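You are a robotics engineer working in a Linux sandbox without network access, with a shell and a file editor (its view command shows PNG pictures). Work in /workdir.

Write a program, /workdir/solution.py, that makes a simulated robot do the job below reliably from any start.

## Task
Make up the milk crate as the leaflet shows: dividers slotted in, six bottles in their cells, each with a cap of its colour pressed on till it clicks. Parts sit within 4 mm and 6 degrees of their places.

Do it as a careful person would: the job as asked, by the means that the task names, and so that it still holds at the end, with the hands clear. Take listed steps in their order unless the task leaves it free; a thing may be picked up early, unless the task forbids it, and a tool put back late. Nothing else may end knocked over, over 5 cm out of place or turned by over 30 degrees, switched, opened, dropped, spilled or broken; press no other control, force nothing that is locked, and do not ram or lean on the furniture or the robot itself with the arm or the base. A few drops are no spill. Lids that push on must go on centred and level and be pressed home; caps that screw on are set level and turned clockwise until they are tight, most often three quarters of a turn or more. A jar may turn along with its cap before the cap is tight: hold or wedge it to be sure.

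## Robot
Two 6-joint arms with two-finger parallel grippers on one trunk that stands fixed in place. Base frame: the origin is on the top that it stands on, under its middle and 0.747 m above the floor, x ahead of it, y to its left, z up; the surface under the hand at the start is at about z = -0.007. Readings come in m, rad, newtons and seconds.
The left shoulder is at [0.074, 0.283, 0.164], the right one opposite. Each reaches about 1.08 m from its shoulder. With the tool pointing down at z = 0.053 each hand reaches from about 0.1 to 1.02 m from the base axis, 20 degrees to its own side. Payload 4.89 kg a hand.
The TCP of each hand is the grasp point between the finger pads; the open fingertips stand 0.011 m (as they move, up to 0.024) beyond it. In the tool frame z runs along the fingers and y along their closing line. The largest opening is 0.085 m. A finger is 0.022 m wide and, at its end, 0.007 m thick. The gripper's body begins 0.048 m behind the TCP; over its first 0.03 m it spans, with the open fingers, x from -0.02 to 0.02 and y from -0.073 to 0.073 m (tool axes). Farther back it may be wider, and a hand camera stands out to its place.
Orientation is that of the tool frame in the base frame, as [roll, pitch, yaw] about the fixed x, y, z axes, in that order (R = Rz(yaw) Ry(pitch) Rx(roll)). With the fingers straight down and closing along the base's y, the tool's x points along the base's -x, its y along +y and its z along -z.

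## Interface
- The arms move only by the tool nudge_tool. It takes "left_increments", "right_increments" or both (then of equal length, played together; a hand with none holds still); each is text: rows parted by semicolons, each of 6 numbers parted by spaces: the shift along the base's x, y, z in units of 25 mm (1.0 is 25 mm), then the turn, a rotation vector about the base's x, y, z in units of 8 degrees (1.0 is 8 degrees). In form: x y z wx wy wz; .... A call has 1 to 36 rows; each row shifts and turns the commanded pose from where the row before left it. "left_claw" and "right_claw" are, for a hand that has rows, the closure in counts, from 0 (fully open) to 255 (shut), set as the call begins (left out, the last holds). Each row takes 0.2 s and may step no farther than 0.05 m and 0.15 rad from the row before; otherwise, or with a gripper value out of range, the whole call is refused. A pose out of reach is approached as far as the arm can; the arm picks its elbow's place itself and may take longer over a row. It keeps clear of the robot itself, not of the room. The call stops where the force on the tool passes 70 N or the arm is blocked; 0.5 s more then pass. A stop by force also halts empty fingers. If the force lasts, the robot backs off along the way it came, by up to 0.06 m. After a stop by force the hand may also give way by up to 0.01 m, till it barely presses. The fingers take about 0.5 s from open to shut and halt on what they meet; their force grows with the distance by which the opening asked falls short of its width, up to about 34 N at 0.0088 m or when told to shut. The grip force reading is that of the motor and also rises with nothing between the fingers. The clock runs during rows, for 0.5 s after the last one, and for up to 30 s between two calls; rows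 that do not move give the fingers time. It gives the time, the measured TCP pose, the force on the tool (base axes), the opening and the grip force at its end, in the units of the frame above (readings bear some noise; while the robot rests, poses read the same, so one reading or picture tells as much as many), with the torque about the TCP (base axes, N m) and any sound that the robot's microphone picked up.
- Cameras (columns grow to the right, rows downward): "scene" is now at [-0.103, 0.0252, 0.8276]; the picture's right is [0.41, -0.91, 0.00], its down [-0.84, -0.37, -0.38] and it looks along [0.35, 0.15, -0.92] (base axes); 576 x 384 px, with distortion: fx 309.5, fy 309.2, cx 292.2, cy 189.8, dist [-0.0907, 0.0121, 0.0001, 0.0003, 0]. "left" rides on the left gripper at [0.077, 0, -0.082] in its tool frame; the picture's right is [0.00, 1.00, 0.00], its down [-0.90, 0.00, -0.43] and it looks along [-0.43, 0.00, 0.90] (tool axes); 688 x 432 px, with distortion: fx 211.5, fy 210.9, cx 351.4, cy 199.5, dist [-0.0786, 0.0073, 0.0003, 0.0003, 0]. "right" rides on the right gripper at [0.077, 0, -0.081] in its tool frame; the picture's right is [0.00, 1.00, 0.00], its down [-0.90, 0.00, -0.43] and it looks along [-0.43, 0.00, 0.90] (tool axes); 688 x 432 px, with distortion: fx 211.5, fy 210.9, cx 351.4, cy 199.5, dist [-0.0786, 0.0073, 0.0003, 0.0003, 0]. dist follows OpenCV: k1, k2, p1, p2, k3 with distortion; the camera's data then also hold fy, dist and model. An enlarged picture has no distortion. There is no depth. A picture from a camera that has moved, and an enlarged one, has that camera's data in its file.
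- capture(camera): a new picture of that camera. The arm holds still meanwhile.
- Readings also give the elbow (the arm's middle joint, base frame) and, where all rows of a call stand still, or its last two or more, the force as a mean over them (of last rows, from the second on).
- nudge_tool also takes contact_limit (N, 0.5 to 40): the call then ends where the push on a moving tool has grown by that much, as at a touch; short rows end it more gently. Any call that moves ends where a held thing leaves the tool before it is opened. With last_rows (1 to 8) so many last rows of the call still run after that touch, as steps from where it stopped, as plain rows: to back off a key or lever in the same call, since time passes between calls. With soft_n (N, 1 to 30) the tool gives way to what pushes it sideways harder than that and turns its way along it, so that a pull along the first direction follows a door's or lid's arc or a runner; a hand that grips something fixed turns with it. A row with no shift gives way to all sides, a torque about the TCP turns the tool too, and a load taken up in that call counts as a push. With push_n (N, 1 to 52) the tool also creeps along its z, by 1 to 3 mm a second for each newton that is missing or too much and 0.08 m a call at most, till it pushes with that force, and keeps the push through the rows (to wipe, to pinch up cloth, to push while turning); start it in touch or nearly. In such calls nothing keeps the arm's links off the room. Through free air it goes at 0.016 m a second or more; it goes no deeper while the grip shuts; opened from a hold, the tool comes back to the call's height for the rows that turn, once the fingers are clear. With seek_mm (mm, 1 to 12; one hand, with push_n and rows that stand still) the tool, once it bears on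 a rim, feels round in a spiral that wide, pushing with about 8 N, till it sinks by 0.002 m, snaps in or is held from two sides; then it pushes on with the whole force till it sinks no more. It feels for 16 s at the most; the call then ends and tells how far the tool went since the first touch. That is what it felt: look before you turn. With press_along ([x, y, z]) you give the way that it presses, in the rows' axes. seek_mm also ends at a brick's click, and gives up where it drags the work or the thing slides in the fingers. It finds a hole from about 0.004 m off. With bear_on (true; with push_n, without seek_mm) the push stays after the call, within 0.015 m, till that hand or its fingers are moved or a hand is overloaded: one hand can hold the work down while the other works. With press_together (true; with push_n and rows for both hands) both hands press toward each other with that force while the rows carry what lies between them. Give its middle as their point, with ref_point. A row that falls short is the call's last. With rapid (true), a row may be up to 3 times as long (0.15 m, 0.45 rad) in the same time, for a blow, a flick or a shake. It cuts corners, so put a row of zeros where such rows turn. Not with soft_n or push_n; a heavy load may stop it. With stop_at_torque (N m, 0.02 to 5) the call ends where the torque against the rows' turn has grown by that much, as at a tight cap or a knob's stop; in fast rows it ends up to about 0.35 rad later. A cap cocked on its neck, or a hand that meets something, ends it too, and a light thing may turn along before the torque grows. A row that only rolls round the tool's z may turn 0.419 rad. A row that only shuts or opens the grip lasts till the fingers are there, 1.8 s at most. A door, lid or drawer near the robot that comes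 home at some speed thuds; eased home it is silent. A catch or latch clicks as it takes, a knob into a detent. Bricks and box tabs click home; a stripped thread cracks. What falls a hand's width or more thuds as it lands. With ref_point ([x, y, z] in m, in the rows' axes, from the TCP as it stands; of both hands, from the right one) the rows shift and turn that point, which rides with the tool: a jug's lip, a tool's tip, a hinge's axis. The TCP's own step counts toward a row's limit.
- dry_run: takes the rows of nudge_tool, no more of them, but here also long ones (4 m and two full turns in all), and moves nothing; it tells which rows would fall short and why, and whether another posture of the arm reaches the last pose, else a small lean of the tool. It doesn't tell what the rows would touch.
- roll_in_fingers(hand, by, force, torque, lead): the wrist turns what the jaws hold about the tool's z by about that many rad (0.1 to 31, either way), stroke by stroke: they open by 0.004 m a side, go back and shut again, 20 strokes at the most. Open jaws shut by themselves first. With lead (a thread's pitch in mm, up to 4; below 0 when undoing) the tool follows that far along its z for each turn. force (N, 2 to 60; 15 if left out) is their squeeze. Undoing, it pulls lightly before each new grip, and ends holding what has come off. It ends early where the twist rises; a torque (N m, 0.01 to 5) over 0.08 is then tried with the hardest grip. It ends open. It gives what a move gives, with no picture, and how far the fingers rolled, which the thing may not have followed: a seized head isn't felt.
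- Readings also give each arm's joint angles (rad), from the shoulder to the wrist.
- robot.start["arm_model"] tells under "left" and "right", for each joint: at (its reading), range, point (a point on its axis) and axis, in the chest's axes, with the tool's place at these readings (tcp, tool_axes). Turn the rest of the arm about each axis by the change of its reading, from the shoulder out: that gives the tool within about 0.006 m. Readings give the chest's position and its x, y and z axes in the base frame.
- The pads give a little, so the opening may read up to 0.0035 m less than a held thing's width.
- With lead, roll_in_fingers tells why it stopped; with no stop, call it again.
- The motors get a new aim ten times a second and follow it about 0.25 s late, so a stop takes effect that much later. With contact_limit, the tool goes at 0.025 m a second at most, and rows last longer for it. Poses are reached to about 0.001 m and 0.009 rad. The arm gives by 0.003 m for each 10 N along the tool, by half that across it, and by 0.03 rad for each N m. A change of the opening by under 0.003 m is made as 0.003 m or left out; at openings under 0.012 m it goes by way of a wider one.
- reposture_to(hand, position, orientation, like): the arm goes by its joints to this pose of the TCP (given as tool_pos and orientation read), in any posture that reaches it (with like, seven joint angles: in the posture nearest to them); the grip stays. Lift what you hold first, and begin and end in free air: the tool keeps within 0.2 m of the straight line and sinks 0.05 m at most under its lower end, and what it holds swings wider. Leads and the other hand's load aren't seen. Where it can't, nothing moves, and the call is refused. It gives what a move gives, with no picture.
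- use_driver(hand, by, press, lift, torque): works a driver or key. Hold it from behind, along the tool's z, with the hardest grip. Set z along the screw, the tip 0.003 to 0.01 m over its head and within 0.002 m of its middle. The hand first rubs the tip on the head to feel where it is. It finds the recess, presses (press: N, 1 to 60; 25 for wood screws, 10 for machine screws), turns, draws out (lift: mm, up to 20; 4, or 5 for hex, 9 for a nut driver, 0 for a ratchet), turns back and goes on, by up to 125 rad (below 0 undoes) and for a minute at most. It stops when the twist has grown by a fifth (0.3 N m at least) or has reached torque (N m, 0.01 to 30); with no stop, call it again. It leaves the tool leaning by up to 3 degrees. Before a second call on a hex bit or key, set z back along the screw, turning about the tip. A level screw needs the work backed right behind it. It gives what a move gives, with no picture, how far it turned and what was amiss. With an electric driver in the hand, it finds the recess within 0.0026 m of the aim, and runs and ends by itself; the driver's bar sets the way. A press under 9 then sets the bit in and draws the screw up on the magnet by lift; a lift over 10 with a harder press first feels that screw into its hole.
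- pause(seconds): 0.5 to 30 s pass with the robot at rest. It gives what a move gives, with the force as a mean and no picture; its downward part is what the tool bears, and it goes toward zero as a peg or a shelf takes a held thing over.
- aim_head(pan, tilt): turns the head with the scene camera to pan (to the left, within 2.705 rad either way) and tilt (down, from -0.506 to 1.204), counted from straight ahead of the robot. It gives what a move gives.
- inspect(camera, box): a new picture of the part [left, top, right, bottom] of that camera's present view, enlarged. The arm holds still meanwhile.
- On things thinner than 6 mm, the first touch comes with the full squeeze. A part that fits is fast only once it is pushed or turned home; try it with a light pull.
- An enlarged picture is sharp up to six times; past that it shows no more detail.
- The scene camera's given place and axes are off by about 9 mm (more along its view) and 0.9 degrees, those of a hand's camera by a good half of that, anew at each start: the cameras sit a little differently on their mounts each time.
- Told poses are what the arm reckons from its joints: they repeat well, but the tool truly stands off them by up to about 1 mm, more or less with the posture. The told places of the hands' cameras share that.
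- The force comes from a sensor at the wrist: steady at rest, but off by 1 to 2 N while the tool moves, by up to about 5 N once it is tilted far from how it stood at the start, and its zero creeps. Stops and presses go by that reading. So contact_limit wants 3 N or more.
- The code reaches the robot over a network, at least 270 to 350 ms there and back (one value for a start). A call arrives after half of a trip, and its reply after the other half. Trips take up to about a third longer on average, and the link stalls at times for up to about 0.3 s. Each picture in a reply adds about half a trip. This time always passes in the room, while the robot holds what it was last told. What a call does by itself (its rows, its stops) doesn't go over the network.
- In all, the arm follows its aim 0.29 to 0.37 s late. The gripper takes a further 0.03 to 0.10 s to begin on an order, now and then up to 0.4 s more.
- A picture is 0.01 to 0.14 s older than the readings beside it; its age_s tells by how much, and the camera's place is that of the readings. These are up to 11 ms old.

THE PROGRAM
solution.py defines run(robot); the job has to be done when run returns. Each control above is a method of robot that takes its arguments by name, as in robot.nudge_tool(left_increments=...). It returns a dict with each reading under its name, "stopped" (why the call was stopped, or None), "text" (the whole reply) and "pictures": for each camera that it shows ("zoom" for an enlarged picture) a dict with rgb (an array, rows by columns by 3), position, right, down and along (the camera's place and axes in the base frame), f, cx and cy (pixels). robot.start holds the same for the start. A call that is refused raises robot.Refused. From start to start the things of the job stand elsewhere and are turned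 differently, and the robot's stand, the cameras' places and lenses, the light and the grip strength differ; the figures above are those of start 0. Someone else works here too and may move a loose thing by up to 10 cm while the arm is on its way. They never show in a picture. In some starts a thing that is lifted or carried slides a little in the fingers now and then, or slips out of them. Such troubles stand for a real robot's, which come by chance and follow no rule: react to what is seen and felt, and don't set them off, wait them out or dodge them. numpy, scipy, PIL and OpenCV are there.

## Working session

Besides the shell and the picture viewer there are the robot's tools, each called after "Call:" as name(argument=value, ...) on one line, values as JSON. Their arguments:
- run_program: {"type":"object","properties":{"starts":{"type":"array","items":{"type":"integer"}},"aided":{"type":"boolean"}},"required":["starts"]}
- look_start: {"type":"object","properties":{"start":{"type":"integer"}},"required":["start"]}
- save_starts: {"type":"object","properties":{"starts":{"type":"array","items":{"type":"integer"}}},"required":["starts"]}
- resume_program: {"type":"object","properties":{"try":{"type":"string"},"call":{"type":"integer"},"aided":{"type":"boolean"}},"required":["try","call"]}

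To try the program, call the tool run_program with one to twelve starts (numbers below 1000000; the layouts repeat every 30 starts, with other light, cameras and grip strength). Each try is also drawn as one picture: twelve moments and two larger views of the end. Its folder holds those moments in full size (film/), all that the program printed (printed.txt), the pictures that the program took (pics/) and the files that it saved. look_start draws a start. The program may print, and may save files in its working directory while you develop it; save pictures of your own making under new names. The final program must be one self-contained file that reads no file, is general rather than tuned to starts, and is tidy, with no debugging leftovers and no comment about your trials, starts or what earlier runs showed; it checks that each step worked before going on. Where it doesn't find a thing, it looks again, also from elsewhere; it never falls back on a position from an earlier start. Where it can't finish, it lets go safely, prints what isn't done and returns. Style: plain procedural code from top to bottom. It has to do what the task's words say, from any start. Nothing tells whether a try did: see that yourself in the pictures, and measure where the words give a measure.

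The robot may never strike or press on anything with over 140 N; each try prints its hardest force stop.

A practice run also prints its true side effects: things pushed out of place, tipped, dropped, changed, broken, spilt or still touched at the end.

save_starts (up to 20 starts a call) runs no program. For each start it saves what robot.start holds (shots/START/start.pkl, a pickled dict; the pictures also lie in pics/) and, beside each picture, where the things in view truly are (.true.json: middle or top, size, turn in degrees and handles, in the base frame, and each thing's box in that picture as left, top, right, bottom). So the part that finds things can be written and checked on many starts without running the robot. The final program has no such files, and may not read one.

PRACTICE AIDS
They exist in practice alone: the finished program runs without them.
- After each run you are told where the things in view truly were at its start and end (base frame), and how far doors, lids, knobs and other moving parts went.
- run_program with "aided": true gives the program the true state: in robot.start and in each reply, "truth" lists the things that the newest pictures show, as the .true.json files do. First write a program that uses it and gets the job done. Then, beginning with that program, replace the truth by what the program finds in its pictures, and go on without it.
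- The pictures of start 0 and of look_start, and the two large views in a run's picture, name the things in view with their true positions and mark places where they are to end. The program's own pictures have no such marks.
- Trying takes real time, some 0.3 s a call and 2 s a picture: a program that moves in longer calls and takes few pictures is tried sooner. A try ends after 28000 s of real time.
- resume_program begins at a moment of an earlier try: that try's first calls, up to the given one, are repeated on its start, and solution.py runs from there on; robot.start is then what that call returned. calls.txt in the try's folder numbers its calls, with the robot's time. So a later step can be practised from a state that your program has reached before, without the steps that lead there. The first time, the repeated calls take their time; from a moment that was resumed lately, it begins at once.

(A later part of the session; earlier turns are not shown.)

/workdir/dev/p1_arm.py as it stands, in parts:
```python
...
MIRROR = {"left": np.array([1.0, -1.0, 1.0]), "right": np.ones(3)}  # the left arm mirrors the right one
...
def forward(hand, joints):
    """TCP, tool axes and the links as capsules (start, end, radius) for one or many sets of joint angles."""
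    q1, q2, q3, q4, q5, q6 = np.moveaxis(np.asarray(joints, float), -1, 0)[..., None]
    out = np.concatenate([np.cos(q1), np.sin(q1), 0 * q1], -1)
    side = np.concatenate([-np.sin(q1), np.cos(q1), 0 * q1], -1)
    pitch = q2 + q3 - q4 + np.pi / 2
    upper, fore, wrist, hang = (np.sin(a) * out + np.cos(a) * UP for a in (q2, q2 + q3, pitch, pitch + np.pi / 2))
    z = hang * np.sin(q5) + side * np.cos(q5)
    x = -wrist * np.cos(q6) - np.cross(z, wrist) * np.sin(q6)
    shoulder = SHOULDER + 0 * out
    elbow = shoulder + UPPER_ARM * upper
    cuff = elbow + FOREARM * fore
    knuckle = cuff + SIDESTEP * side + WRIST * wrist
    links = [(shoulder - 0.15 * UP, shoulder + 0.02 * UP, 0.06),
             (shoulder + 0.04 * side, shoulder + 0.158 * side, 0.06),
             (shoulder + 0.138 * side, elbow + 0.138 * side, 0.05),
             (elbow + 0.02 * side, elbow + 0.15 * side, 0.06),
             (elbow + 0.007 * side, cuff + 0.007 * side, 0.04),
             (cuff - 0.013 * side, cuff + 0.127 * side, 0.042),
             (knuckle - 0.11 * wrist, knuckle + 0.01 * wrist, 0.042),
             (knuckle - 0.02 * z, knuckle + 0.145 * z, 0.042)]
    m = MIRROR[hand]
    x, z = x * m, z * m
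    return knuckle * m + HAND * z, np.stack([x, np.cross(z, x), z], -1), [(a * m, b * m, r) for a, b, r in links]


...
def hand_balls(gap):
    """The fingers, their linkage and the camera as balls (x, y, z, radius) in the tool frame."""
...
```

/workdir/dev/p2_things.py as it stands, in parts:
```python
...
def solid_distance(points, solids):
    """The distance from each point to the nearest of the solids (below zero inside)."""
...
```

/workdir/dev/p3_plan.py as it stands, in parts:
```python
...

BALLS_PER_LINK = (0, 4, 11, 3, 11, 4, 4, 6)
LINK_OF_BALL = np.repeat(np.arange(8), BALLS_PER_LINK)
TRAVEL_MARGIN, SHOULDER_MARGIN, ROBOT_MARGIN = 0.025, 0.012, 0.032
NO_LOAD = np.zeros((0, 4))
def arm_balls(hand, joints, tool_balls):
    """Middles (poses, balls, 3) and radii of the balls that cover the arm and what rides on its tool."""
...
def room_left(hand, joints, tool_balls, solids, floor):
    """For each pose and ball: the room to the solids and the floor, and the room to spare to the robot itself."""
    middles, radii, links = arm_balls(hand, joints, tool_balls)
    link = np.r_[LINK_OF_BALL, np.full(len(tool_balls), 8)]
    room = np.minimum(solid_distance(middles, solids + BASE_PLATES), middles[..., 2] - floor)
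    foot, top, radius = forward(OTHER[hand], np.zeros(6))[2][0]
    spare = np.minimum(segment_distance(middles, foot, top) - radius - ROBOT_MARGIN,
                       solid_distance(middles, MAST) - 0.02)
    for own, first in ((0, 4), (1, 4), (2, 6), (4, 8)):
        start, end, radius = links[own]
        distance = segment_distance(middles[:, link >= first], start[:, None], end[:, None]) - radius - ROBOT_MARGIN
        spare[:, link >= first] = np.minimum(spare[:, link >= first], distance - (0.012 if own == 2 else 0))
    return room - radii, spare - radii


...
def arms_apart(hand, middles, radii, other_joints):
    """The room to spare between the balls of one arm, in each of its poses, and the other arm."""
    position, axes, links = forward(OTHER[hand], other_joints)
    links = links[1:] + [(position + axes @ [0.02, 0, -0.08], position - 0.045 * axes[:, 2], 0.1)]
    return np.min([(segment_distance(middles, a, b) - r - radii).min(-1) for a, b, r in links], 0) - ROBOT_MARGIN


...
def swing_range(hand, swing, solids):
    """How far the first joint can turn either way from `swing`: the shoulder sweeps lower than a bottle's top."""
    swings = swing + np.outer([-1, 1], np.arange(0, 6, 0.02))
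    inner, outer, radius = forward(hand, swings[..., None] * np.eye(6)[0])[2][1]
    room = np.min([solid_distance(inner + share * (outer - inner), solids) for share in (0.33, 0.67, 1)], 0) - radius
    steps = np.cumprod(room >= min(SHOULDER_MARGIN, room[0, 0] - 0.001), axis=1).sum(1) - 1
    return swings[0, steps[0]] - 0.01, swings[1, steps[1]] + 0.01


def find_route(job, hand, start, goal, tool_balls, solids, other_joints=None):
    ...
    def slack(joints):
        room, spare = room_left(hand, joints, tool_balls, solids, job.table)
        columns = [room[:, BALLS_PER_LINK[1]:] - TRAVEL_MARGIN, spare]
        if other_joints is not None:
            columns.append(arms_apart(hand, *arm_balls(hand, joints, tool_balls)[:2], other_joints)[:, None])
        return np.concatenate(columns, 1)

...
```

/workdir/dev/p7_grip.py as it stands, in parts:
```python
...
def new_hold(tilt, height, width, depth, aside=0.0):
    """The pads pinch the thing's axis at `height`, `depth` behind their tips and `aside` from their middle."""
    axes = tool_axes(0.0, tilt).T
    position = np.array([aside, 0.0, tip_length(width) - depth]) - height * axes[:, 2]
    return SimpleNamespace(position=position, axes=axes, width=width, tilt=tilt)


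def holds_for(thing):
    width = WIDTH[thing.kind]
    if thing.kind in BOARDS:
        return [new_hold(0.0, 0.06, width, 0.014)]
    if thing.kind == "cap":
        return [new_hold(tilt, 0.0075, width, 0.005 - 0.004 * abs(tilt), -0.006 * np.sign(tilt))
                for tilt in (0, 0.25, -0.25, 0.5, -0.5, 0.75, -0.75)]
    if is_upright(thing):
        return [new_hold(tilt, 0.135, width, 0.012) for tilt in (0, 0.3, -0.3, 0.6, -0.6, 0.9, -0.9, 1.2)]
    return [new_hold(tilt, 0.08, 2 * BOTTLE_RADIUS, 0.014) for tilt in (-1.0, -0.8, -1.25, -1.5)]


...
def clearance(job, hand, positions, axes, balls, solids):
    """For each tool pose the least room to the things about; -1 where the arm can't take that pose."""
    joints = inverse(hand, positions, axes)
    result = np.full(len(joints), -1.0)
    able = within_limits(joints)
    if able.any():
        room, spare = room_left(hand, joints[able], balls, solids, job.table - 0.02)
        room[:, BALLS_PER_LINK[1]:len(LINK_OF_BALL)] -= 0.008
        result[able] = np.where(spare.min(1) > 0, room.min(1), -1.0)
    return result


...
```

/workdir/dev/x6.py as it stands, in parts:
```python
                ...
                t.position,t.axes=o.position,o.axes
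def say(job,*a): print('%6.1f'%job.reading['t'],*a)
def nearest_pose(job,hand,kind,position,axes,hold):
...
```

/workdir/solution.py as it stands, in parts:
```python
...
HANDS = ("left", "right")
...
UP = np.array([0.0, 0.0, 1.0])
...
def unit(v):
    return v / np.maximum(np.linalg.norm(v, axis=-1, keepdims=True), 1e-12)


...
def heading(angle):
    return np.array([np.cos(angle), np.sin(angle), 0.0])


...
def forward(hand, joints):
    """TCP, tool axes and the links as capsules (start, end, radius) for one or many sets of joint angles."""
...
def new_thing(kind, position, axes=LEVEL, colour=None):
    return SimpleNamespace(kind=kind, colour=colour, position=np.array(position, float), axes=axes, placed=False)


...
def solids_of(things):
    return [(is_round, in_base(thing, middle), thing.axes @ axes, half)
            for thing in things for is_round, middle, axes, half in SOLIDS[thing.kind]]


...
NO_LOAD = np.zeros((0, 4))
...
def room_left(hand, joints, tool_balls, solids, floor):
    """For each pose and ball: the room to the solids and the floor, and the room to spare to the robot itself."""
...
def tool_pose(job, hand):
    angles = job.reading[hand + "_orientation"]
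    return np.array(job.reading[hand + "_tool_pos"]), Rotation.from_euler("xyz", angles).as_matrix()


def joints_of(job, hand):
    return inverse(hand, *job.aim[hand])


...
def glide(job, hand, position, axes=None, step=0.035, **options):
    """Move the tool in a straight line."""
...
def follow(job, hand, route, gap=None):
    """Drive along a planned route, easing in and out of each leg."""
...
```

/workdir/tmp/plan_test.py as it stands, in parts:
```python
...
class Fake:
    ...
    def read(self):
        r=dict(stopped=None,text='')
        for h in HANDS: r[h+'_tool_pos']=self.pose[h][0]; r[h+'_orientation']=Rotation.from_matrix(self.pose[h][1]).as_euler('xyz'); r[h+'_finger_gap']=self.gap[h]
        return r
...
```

View /workdir/tmp/m1.png

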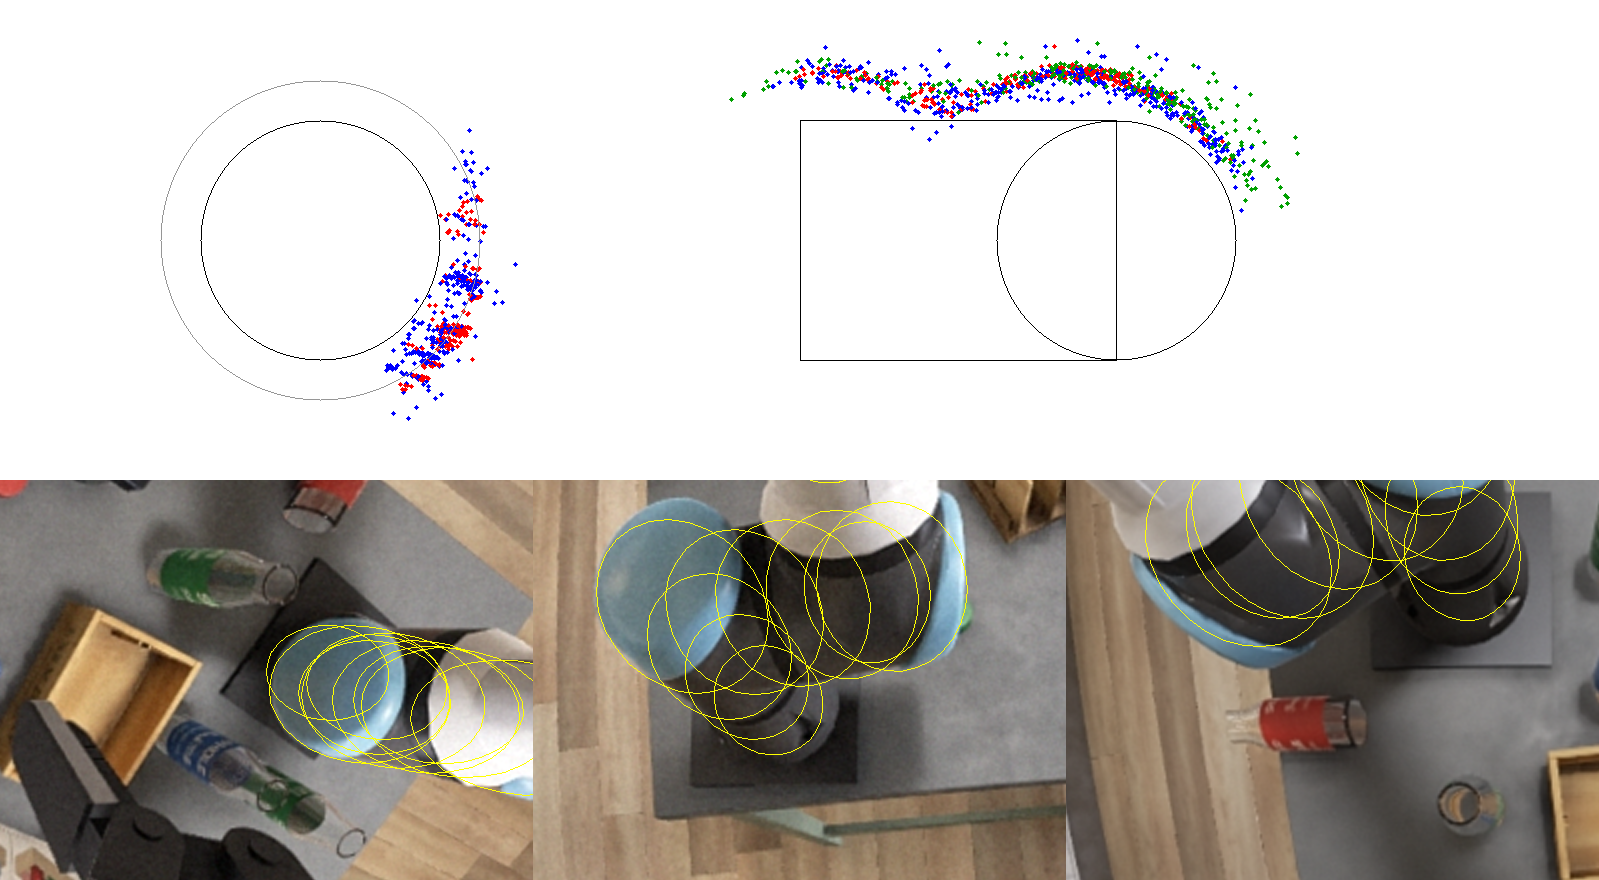

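```bash
cd /workdir && cat > dev/x7.py <<'E'
def run(robot):
    job=SimpleNamespace(robot=robot,reading=robot.start,heard='',table=-0.005,things=[],load={h:NO_LOAD for h in HANDS})
    job.aim={h:tool_pose(job,h) for h in HANDS}
    for h in HANDS:
        p=job.aim[h][0].copy(); p[2]=0.38; glide(job,h,p,step=0.045)
        q=joints_of(job,h); follow(job,h,np.array([q,[q[0],-0.2,1.63,1.43-0.25,np.pi/2,0.0]]))
    def bottles(cams):
        return [np.array(t['centre']) for c in cams for t in robot.capture(camera=c)['truth'] if 'bottle' in t['name'] and 'cap' not in t['name']]
    B=bottles(('scene','left')); base=np.array([.06,.42,0]); q0=joints_of(job,'left')[0]
    def room(b,s): return room_left('left',np.array([s,0,1.5,1.5,1.57,0]),NO_LOAD,solids_of([new_thing('bottle',b-.073*UP)]),-1)[0][0,:4].min()
    best=None
    for b in B:
        for sg in(-1,1):
            ks=[k for k in range(90) if room(b,q0+sg*k*.02)<0.035]
            if ks and np.linalg.norm((b-base)[:2])<0.26 and (best is None or ks[0]<best[0]): best=(ks[0],sg,b)
    _,sg,b=best
    for lean,bend in ((0,1.4),(-.4,1.7),(-.8,1.7),(.4,.9)):
        def go(s): follow(job,'left',np.array([joints_of(job,'left'),[s,lean,bend,lean+bend-.2,np.pi/2,0]]))
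        s=q0; go(s)
        while room(b,s+sg*.02)>0.04 and abs(s-q0)<2: s+=sg*.02
        for k in range(24):
            go(s); C=bottles(('left',))
            if not C or min(np.linalg.norm(c-b) for c in C)>0.03: C=bottles(('scene',))
            c=min(C,key=lambda c:np.linalg.norm(c-b))
            if 0.0009<np.linalg.norm(c-b)<0.03:
                l=forward('left',np.array([s,0,1,1,1,0]))[2][1]; side=unit(l[1]-l[0]); o=b-base
                print('lean',lean,'k',k,'side %.3f fwd %.3f top %.3f'%(o@side,o@heading(-s),b[2]+.073),'moved',(c-b).round(3),'room %.3f'%room(b,s)); break
            s+=sg*.02
        else: print('lean',lean,'no touch',np.linalg.norm((b-base)[:2]))
        go(q0); C=bottles(('left','scene')); b=min(C,key=lambda c:np.linalg.norm(c-b))
E
cat dev/p[0-4]*.py dev/x7.py > solution.py; python3 -c "import solution"
```

```text
(no output)
```

Call:
run_program(starts=[8,7,2,21,58], aided=true)

```text
start 8: the program ran to its end; ended at 126 s after 114 calls; force stops 0; side effects: none; picture: runs/013_start8/film.png
truly, at the start (base frame, m): milk crate middle [0.327, -0.049, 0.024], turned -66.0 degrees; long divider middle [0.506, -0.232, 0.036], turned -69.0 degrees; short divider middle [0.422, -0.264, 0.036], turned -69.0 degrees; short divider middle [0.464, -0.248, 0.036], turned -69.0 degrees; whole milk bottle middle [0.218, 0.305, 0.064], turned -7.0 degrees; whole milk bottle middle [0.141, -0.099, 0.064], turned 53.0 degrees; semi-skimmed milk bottle middle [0.379, 0.161, 0.064], turned -13.0 degrees; semi-skimmed milk bottle middle [0.243, 0.14, 0.064], turned 169.0 degrees; skimmed milk bottle middle [0.156, 0.309, 0.064], turned -85.0 degrees; skimmed milk bottle middle [0.043, 0.14, 0.064], turned -108.0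 degrees; blue bottle cap middle [0.636, -0.299, -0.002], turned 171.0 degrees; blue bottle cap middle [0.283, -0.285, -0.002], turned -1.0 degrees; green bottle cap middle [0.398, -0.398, -0.002], turned -173.0 degrees; green bottle cap middle [0.334, -0.447, -0.002], turned 122.0 degrees; red bottle cap middle [0.479, -0.015, -0.002], turned -119.0 degrees; red bottle cap middle [0.195, -0.315, -0.002], turned 83.0 degrees
truly, at the end (base frame, m): milk crate middle [0.327, -0.049, 0.024], turned -66.0 degrees; long divider middle [0.506, -0.232, 0.036], turned -69.0 degrees; short divider middle [0.422, -0.264, 0.036], turned -69.0 degrees; short divider middle [0.464, -0.248, 0.036], turned -69.0 degrees; whole milk bottle middle [0.218, 0.305, 0.064], turned -7.0 degrees; whole milk bottle middle [0.141, -0.099, 0.064], turned 53.0 degrees; semi-skimmed milk bottle middle [0.379, 0.161, 0.064], turned -13.0 degrees; semi-skimmed milk bottle middle [0.243, 0.14, 0.064], turned 169.0 degrees; skimmed milk bottle middle [0.156, 0.309, 0.064], turned -85.0 degrees; skimmed milk bottle middle [0.043, 0.14, 0.064], turned -108.0 degrees; blue bottle cap middle [0.636, -0.299, -0.002], turned 171.0 degrees; blue bottle cap middle [0.283, -0.285, -0.002], turned -1.0 degrees; green bottle cap middle [0.398, -0.398, -0.002], turned -173.0 degrees; green bottle cap middle [0.334, -0.447, -0.002], turned 122.0 degrees; red bottle cap middle [0.479, -0.015, -0.002], turned -119.0 degrees; red bottle cap middle [0.195, -0.315, -0.002], turned 83.0 degrees
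lean 0 k 11 side 0.115 fwd 0.091 top 0.137 moved [0.001 0.    0.   ] room 0.018
lean -0.4 k 10 side 0.114 fwd 0.093 top 0.137 moved [0.001 0.    0.   ] room 0.020
lean -0.8 k 9 side 0.112 fwd 0.095 top 0.137 moved [0.001 0.    0.   ] room 0.022
lean 0.4 k 12 side 0.117 fwd 0.088 top 0.137 moved [0.001 0.    0.   ] room 0.015

start 7: the program ran to its end; ended at 154 s after 140 calls; force stops 0; side effects: none; picture: runs/013_start7/film.png
truly, at the start (base frame, m): milk crate middle [0.246, -0.028, 0.031], turned -170.0 degrees; long divider middle [0.463, -0.289, 0.043], turned -96.0 degrees; short divider middle [0.373, -0.279, 0.043], turned -96.0 degrees; short divider middle [0.418, -0.284, 0.043], turned -96.0 degrees; whole milk bottle middle [0.324, 0.175, 0.071], turned 95.0 degrees; whole milk bottle middle [0.122, 0.106, 0.071], turned 128.0 degrees; semi-skimmed milk bottle middle [0.255, 0.263, 0.071], turned -105.0 degrees; semi-skimmed milk bottle middle [0.435, 0.1, 0.071], turned 154.0 degrees; skimmed milk bottle middle [0.437, -0.057, 0.071], turned -113.0 degrees; skimmed milk bottle middle [0.136, 0.215, 0.071], turned -48.0 degrees; blue bottle cap middle [0.379, -0.442, 0.005], turned 94.0 degrees; green bottle cap middle [0.289, -0.467, 0.005], turned -174.0 degrees; green bottle cap middle [0.4, -0.143, 0.005], turned 115.0 degrees; red bottle cap middle [0.279, -0.265, 0.005], turned 167.0 degrees; red bottle cap middle [0.322, -0.15, 0.005], turned -172.0 degrees; leaflet middle [0.612, -0.1, 0.131], turned -88.0 degrees
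truly, at the end (base frame, m): milk crate middle [0.246, -0.028, 0.031], turned -170.0 degrees; long divider middle [0.463, -0.289, 0.043], turned -96.0 degrees; short divider middle [0.373, -0.279, 0.043], turned -96.0 degrees; short divider middle [0.418, -0.284, 0.043], turned -96.0 degrees; whole milk bottle middle [0.324, 0.175, 0.071], turned 95.0 degrees; whole milk bottle middle [0.122, 0.106, 0.071], turned 128.0 degrees; semi-skimmed milk bottle middle [0.255, 0.263, 0.071], turned -105.0 degrees; semi-skimmed milk bottle middle [0.435, 0.1, 0.071], turned 154.0 degrees; skimmed milk bottle middle [0.437, -0.057, 0.071], turned -113.0 degrees; skimmed milk bottle middle [0.136, 0.215, 0.071], turned -48.0 degrees; blue bottle cap middle [0.379, -0.442, 0.005], turned 94.0 degrees; blue bottle cap middle [0.182, -0.485, 0.005], turned -80.0 degrees; green bottle cap middle [0.289, -0.467, 0.005], turned -174.0 degrees; green bottle cap middle [0.4, -0.143, 0.005], turned 115.0 degrees; red bottle cap middle [0.279, -0.265, 0.005], turned 167.0 degrees; red bottle cap middle [0.322, -0.15, 0.005], turned -172.0 degrees
lean 0 k 14 side 0.211 fwd 0.059 top 0.144 moved [0.001 0.    0.001] room 0.004
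lean -0.4 k 13 side 0.209 fwd 0.063 top 0.144 moved [0.001 0.    0.001] room 0.006
lean -0.8 k 13 side 0.209 fwd 0.063 top 0.144 moved [0.001 0.    0.001] room 0.006
lean 0.4 k 15 side 0.212 fwd 0.054 top 0.144 moved [0.001 0.    0.001] room 0.002

start 2: the program ran to its end; ended at 110 s after 116 calls; force stops 0; side effects: none; picture: runs/013_start2/film.png
truly, at the start (base frame, m): milk crate middle [0.256, -0.138, 0.029], turned -52.0 degrees; long divider middle [0.529, -0.305, 0.041], turned -94.0 degrees; short divider middle [0.439, -0.299, 0.041], turned -94.0 degrees; short divider middle [0.484, -0.302, 0.041], turned -94.0 degrees; whole milk bottle middle [-0.059, 0.251, 0.069], turned -131.0 degrees; whole milk bottle middle [0.102, -0.172, 0.069], turned -162.0 degrees; semi-skimmed milk bottle middle [0.213, 0.22, 0.069], turned 127.0 degrees; semi-skimmed milk bottle middle [0.057, 0.105, 0.069], turned -144.0 degrees; skimmed milk bottle middle [-0.088, -0.045, 0.069], turned 60.0 degrees; skimmed milk bottle middle [0.247, 0.112, 0.069], turned -117.0 degrees; green bottle cap middle [0.403, -0.099, 0.003], turned 45.0 degrees; green bottle cap middle [0.393, -0.46, 0.003], turned 30.0 degrees; red bottle cap middle [0.372, -0.007, 0.003], turned 67.0 degrees; red bottle cap middle [0.314, -0.35, 0.003], turned 129.0 degrees; leaflet middle [0.607, 0.453, 0.129], turned 125.0 degrees; divider rack middle [0.484, -0.302, 0.008], turned -94.0 degrees
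truly, at the end (base frame, m): milk crate middle [0.256, -0.138, 0.029], turned -52.0 degrees; long divider middle [0.529, -0.305, 0.041], turned -94.0 degrees; short divider middle [0.439, -0.299, 0.041], turned -94.0 degrees; short divider middle [0.484, -0.302, 0.041], turned -94.0 degrees; whole milk bottle middle [-0.059, 0.251, 0.069], turned -132.0 degrees; whole milk bottle middle [0.102, -0.172, 0.069], turned -162.0 degrees; semi-skimmed milk bottle middle [0.213, 0.22, 0.069], turned 127.0 degrees; semi-skimmed milk bottle middle [0.057, 0.105, 0.069], turned -144.0 degrees; skimmed milk bottle middle [-0.088, -0.045, 0.069], turned 60.0 degrees; skimmed milk bottle middle [0.247, 0.112, 0.069], turned -117.0 degrees; blue bottle cap middle [0.146, -0.313, 0.003], turned 132.0 degrees; blue bottle cap middle [0.222, -0.389, 0.003], turned -156.0 degrees; green bottle cap middle [0.403, -0.099, 0.003], turned 45.0 degrees; green bottle cap middle [0.393, -0.46, 0.003], turned 30.0 degrees; red bottle cap middle [0.372, -0.007, 0.003], turned 67.0 degrees; red bottle cap middle [0.314, -0.35, 0.003], turned 129.0 degrees
lean 0 k 13 side 0.194 fwd -0.070 top 0.142 moved [-0.001  0.     0.   ] room 0.005
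lean -0.4 k 13 side 0.194 fwd -0.070 top 0.142 moved [-0.001 -0.001  0.   ] room 0.005
lean -0.8 k 5 side 0.181 fwd -0.100 top 0.142 moved [-0.001  0.     0.   ] room 0.028
lean 0.4 k 12 side 0.193 fwd -0.074 top 0.142 moved [-0.002  0.     0.001] room 0.008

start 21: the program ran to its end; ended at 122 s after 118 calls; force stops 0; side effects: none; picture: runs/013_start21/film.png
truly, at the start (base frame, m): milk crate middle [0.29, 0.092, 0.032], turned -81.0 degrees; long divider middle [0.427, -0.16, 0.044], turned -76.0 degrees; short divider middle [0.339, -0.182, 0.044], turned -76.0 degrees; short divider middle [0.383, -0.171, 0.044], turned -76.0 degrees; whole milk bottle middle [0.154, 0.005, 0.072], turned 173.0 degrees; whole milk bottle middle [-0.044, 0.268, 0.072], turned 115.0 degrees; semi-skimmed milk bottle middle [0.225, 0.367, 0.072], turned 102.0 degrees; skimmed milk bottle middle [0.073, 0.085, 0.072], turned 133.0 degrees; skimmed milk bottle middle [0.215, 0.289, 0.072], turned 97.0 degrees; blue bottle cap middle [0.446, -0.299, 0.006], turned 78.0 degrees; green bottle cap middle [0.325, -0.065, 0.006], turned -25.0 degrees; green bottle cap middle [0.25, -0.319, 0.006], turned 82.0 degrees; red bottle cap middle [0.24, -0.08, 0.006], turned -127.0 degrees; red bottle cap middle [0.09, -0.143, 0.006], turned -127.0 degrees; leaflet middle [0.573, 0.065, 0.132], turned -77.0 degrees; leaflet middle [0.822, 0.403, 0.132], turned 101.0 degrees
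truly, at the end (base frame, m): milk crate middle [0.29, 0.092, 0.032], turned -81.0 degrees; long divider middle [0.427, -0.16, 0.044], turned -76.0 degrees; short divider middle [0.339, -0.182, 0.044], turned -76.0 degrees; short divider middle [0.383, -0.171, 0.044], turned -76.0 degrees; whole milk bottle middle [0.154, 0.005, 0.072], turned 173.0 degrees; whole milk bottle middle [-0.147, 0.257, 0.026], turned 105.0 degrees; semi-skimmed milk bottle middle [0.225, 0.367, 0.072], turned 102.0 degrees; semi-skimmed milk bottle middle [0.187, 0.487, 0.072], turned 163.0 degrees; skimmed milk bottle middle [0.073, 0.085, 0.072], turned 133.0 degrees; skimmed milk bottle middle [0.215, 0.289, 0.072], turned 97.0 degrees; blue bottle cap middle [0.304, -0.454, 0.006], turned 99.0 degrees; blue bottle cap middle [0.446, -0.299, 0.006], turned 78.0 degrees; green bottle cap middle [0.325, -0.065, 0.006], turned -25.0 degrees; green bottle cap middle [0.25, -0.319, 0.006], turned 82.0 degrees; red bottle cap middle [0.24, -0.08, 0.006], turned -127.0 degrees; red bottle cap middle [0.09, -0.143, 0.006], turned -127.0 degrees
lean 0 k 10 side 0.163 fwd -0.086 top 0.145 moved [-0.002  0.001  0.   ] room 0.011
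lean -0.4 k 9 side 0.161 fwd -0.089 top 0.145 moved [-0.001  0.     0.   ] room 0.014
lean -0.8 k 2 side 0.147 fwd -0.111 top 0.145 moved [-0.004  0.     0.001] room 0.036
lean 0.4 no touch 0.2634729587642724

start 58: the program ran to its end; ended at 211 s after 214 calls; force stops 0; side effects: none; picture: runs/013_start58/film.png
truly, at the start (base frame, m): milk crate middle [0.352, -0.049, 0.025], turned -1.0 degrees; long divider middle [0.468, -0.229, 0.037], turned -92.0 degrees; short divider middle [0.378, -0.226, 0.037], turned -92.0 degrees; short divider middle [0.423, -0.228, 0.037], turned -92.0 degrees; whole milk bottle middle [0.133, 0.157, 0.065], turned -54.0 degrees; whole milk bottle middle [0.373, 0.105, 0.065], turned -167.0 degrees; semi-skimmed milk bottle middle [0.167, 0.364, 0.065], turned 70.0 degrees; semi-skimmed milk bottle middle [0.305, 0.335, 0.065], turned 31.0 degrees; skimmed milk bottle middle [0.209, 0.17, 0.065], turned -168.0 degrees; skimmed milk bottle middle [0.4, 0.2, 0.065], turned -49.0 degrees; blue bottle cap middle [0.159, -0.035, -0.001], turned -28.0 degrees; blue bottle cap middle [0.018, -0.164, -0.001], turned -84.0 degrees; green bottle cap middle [0.208, -0.144, -0.001], turned -14.0 degrees; green bottle cap middle [0.322, -0.409, -0.001], turned -25.0 degrees; red bottle cap middle [0.106, 0.039, -0.001], turned 80.0 degrees; red bottle cap middle [0.186, -0.225, -0.001], turned -61.0 degrees
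truly, at the end (base frame, m): milk crate middle [0.352, -0.049, 0.025], turned -1.0 degrees; long divider middle [0.468, -0.229, 0.037], turned -92.0 degrees; short divider middle [0.378, -0.226, 0.037], turned -92.0 degrees; short divider middle [0.423, -0.228, 0.037], turned -92.0 degrees; whole milk bottle middle [0.133, 0.157, 0.065], turned -54.0 degrees; whole milk bottle middle [0.373, 0.105, 0.065], turned -167.0 degrees; semi-skimmed milk bottle middle [0.167, 0.364, 0.065], turned 70.0 degrees; semi-skimmed milk bottle middle [0.305, 0.335, 0.065], turned 31.0 degrees; skimmed milk bottle middle [0.209, 0.17, 0.065], turned -168.0 degrees; skimmed milk bottle middle [0.4, 0.2, 0.065], turned -49.0 degrees; blue bottle cap middle [0.159, -0.035, -0.001], turned -28.0 degrees; blue bottle cap middle [0.018, -0.164, -0.001], turned -84.0 degrees; green bottle cap middle [0.208, -0.144, -0.001], turned -14.0 degrees; green bottle cap middle [0.322, -0.409, -0.001], turned -25.0 degrees; red bottle cap middle [0.106, 0.039, -0.001], turned 80.0 degrees; red bottle cap middle [0.186, -0.225, -0.001], turned -61.0 degrees
lean 0 no touch 0.12076837334335509
lean -0.4 no touch 0.12076837334335509
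lean -0.8 no touch 0.12076837334335509
lean 0.4 no touch 0.12076837334335509
```

```bash
cd /workdir
python3 - <<'E'
s=open('/workdir/dev/p1_arm.py').read()
a=s.index('    links = [(shoulder - 0.15'); b=s.index('    m = MIRROR[hand]\n    x, z = x * m')
s=s[:a]+'''    links = [(shoulder - 0.15 * UP, shoulder + 0.01 * side, 0.076),
             (shoulder + 0.138 * side - 0.004 * upper, elbow + 0.138 * side, 0.081),
             (elbow + 0.007 * side, cuff + 0.007 * side, 0.06),
             (cuff, cuff + 0.127 * side, 0.05),
             (knuckle - 0.1 * wrist, knuckle, 0.05),
             (knuckle, knuckle + 0.14 * z, 0.046)]
'''+s[b:]
open('/workdir/dev/p1_arm.py','w').write(s)
s=open('/workdir/dev/p3_plan.py').read()
s=s.replace('''BALLS_PER_LINK = (0, 4, 11, 3, 11, 4, 4, 6)
LINK_OF_BALL = np.repeat(np.arange(8), BALLS_PER_LINK)
TRAVEL_MARGIN, SHOULDER_MARGIN, ROBOT_MARGIN = 0.025, 0.012, 0.032''','''BALLS_PER_LINK = (0, 10, 9, 4, 3, 6)
LINK_OF_BALL = np.repeat(np.arange(6), BALLS_PER_LINK)
TRAVEL_MARGIN, SHOULDER_MARGIN, ROBOT_MARGIN = 0.025, 0.014, 0.011''')
s=s.replace("np.full(len(tool_balls), 8)","np.full(len(tool_balls), 6)").replace("((0, 4), (1, 4), (2, 6), (4, 8))","((0, 3), (1, 4), (2, 6))").replace("distance - (0.012 if own == 2 else 0))","distance)")
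s=s.replace('''    inner, outer, radius = forward(hand, swings[..., None] * np.eye(6)[0])[2][1]
    room = np.min([solid_distance(inner + share * (outer - inner), solids) for share in (0.33, 0.67, 1)], 0) - radius
''','''    shoulder, _, radius = forward(hand, swings[..., None] * np.eye(6)[0])[2][1]
    room = solid_distance(shoulder, solids) - radius
''')
s=s.replace('''        columns = [room[:, BALLS_PER_LINK[1]:] - TRAVEL_MARGIN, spare]''','''        room[:, :2] += TRAVEL_MARGIN - SHOULDER_MARGIN + 0.003
        columns = [room - TRAVEL_MARGIN, spare]''')
s=s.replace("position - 0.045 * axes[:, 2], 0.1)]","position - 0.045 * axes[:, 2], 0.115)]")
open('/workdir/dev/p3_plan.py','w').write(s)
s=open('/workdir/dev/p7_grip.py').read()
s=s.replace("room[:, BALLS_PER_LINK[1]:len(LINK_OF_BALL)] -= 0.008","room[:, :len(LINK_OF_BALL)] -= 0.008")
s=s.replace('''        return [new_hold(0.0, 0.06, width, 0.014)]''','''        asides = (0.0,) if thing.kind == "long divider" else (-0.024, 0.024)
        return [new_hold(0.0, 0.06, width, 0.018, aside) for aside in asides]''')
open('/workdir/dev/p7_grip.py','w').write(s)
E
cat > tmp/a.py <<'E'
__name__='x'
exec(open('tmp/probe_fit.py').read())
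r=collections.defaultdict(list)
for h,what,gap,q,qo,why,k in bad:
    room,spare=room_left(h,q,hand_balls(gap),[],-1); ap=arms_apart(h,*arm_balls(h,q,hand_balls(gap))[:2],qo)
    r[what].append(min(spare.min(),ap.min()))
for k,v in r.items(): print(k,np.percentile(v,[5,50,90,97,100]))
E
python3 tmp/a.py
(timeout 570 python3 tmp/plan_test.py 0 1 2 3 4 5 6 7 8 9 10 11 12 13 14 15 16 17 > tmp/o1.txt 2>&1 & timeout 570 python3 tmp/plan_test.py 19 20 21 22 23 24 25 26 27 29 42 58 > tmp/o2.txt 2>&1; wait); cat tmp/o1.txt tmp/o2.txt
```

```text
own [-0.0213 -0.011  -0.004  -0.0001  0.0041]
other [-0.0267 -0.0111 -0.0064  0.0005  0.0124]
mast [-0.0304 -0.0217 -0.0104 -0.005  -0.0036]
0 R | R R | L+0.60 R R | R L L | L L L L L R | cpu 10 robot 160
1 R | R R | R R L | L FAIL[('bottle', [0.141, 0.263], np.False_), ('bottle', [0.255, 0.244], np.False_)](0s) | L L L L L R | cpu 9 robot 134
2 R | R R | R R R | R R R-0.30 | R R R R L L-0.25 | cpu 10 robot 153
3 R | R R | L L L | L L L | L L L L L L | cpu 10 robot 140
4 R | R R | R-0.30 R L+0.60 | L L FAIL[('bottle', [-0.198, 0.259], np.False_)](0s) | L L L L L L-0.50 | cpu 9 robot 145
5 R | R R | R R R | R R R | R R R R R L | cpu 10 robot 147
6 R | R R | R R R | R L FAIL[('bottle', [0.324, 0.299], np.False_)](0s) | L L L L R R-0.50 | cpu 10 robot 145
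7 R | R R | R R R | R R R | R R R R R+0.25 R-0.50 | cpu 9 robot 149
8 R | R R | R R R | R R R | R R R R R L | cpu 10 robot 146
9 R | R R | R R R | R R L | L(12s) L L L R L | cpu 20 robot 168
10 R | R R | R R L | L L L | L L L L L L-0.25 | cpu 10 robot 164
11 R | R R | R R R | R R L | L L L L L L | cpu 10 robot 144
12 R | R R | R L L | L L FAIL[('bottle', [0.285, 0.462], np.False_)](0s) | L L R R R-0.25 R-0.50 | cpu 10 robot 143
13 R | R R | R R R | R R L | L L L L R L-0.25 | cpu 10 robot 173
14 R | R R | R R R | L L L | L L L L R R | cpu 10 robot 159
15 R | R R | R R L | R-0.30 R FAIL[('bottle', [-0.064, 0.047], np.False_)](0s) | R R R R L L-0.50 | cpu 10 robot 156
19 R | R R | R R R | R L L | L L R R-0.25 L L+0.50 | cpu 11 robot 167
20 R | R R | R R R | R L L | L L L R R R | cpu 10 robot 155
21 R | R R | R-0.30 R(9s) R | R R R | R R R R L R+0.25 | cpu 21 robot 168
22 R | R R | L+0.30 L L | L L L | L L L L L L | cpu 10 robot 149
23 R | R R | L L L | L L L | L L L L L-0.25 L-0.25 | cpu 9 robot 147
24 R | R R | R R L | L L L | L L L L-0.25 L-0.25 L-0.25 | cpu 10 robot 160
25 R | R R | L L L | L R R | R R R L L L | cpu 10 robot 158
26 R | R R | R R R | R L L | L L L L R R-0.50 | cpu 10 robot 169
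27 R | R R | R R R | R R R | R R R L L L-0.25 | cpu 9 robot 154
29 R | R R | R L L | L L L | L L R R-0.25 L-0.25 R-0.50 | cpu 10 robot 171
42 R | R R | R R R | R L L | L L R R R-0.25 R-0.50 | cpu 10 robot 161
58 R | R R | R R R | R R R | R R R R L L-0.50 | cpu 11 robot 149
```

```bash
cd /workdir && python3 - <<'E'
s=open('/workdir/dev/p7_grip.py').read()
s=s.replace('''        asides = (0.0,) if thing.kind == "long divider" else (-0.024, 0.024)
        return [new_hold(0.0, 0.06, width, 0.018, aside) for aside in asides]''','''        # A short divider is held off its middle, where it crosses the long one.
        return [new_hold(0.0, 0.056, width, 0.02, 0.0 if thing.kind == "long divider" else 0.022)]''')
open('/workdir/dev/p7_grip.py','w').write(s)
s=open('/workdir/dev/x6.py').read()
s=s.replace("def say(job,*a): print('%6.1f'%job.reading['t'],*a)","def say(job,*a): print('%6.1f'%job.reading['t'],*[('touch' if 'as much as was asked' in str(x) else x) for x in a])")
open('/workdir/dev/x6.py','w').write(s)
E
cat dev/p[0-4]*.py dev/p7*.py dev/x6.py > solution.py; python3 -c "import solution"
```

```text
(no output)
```

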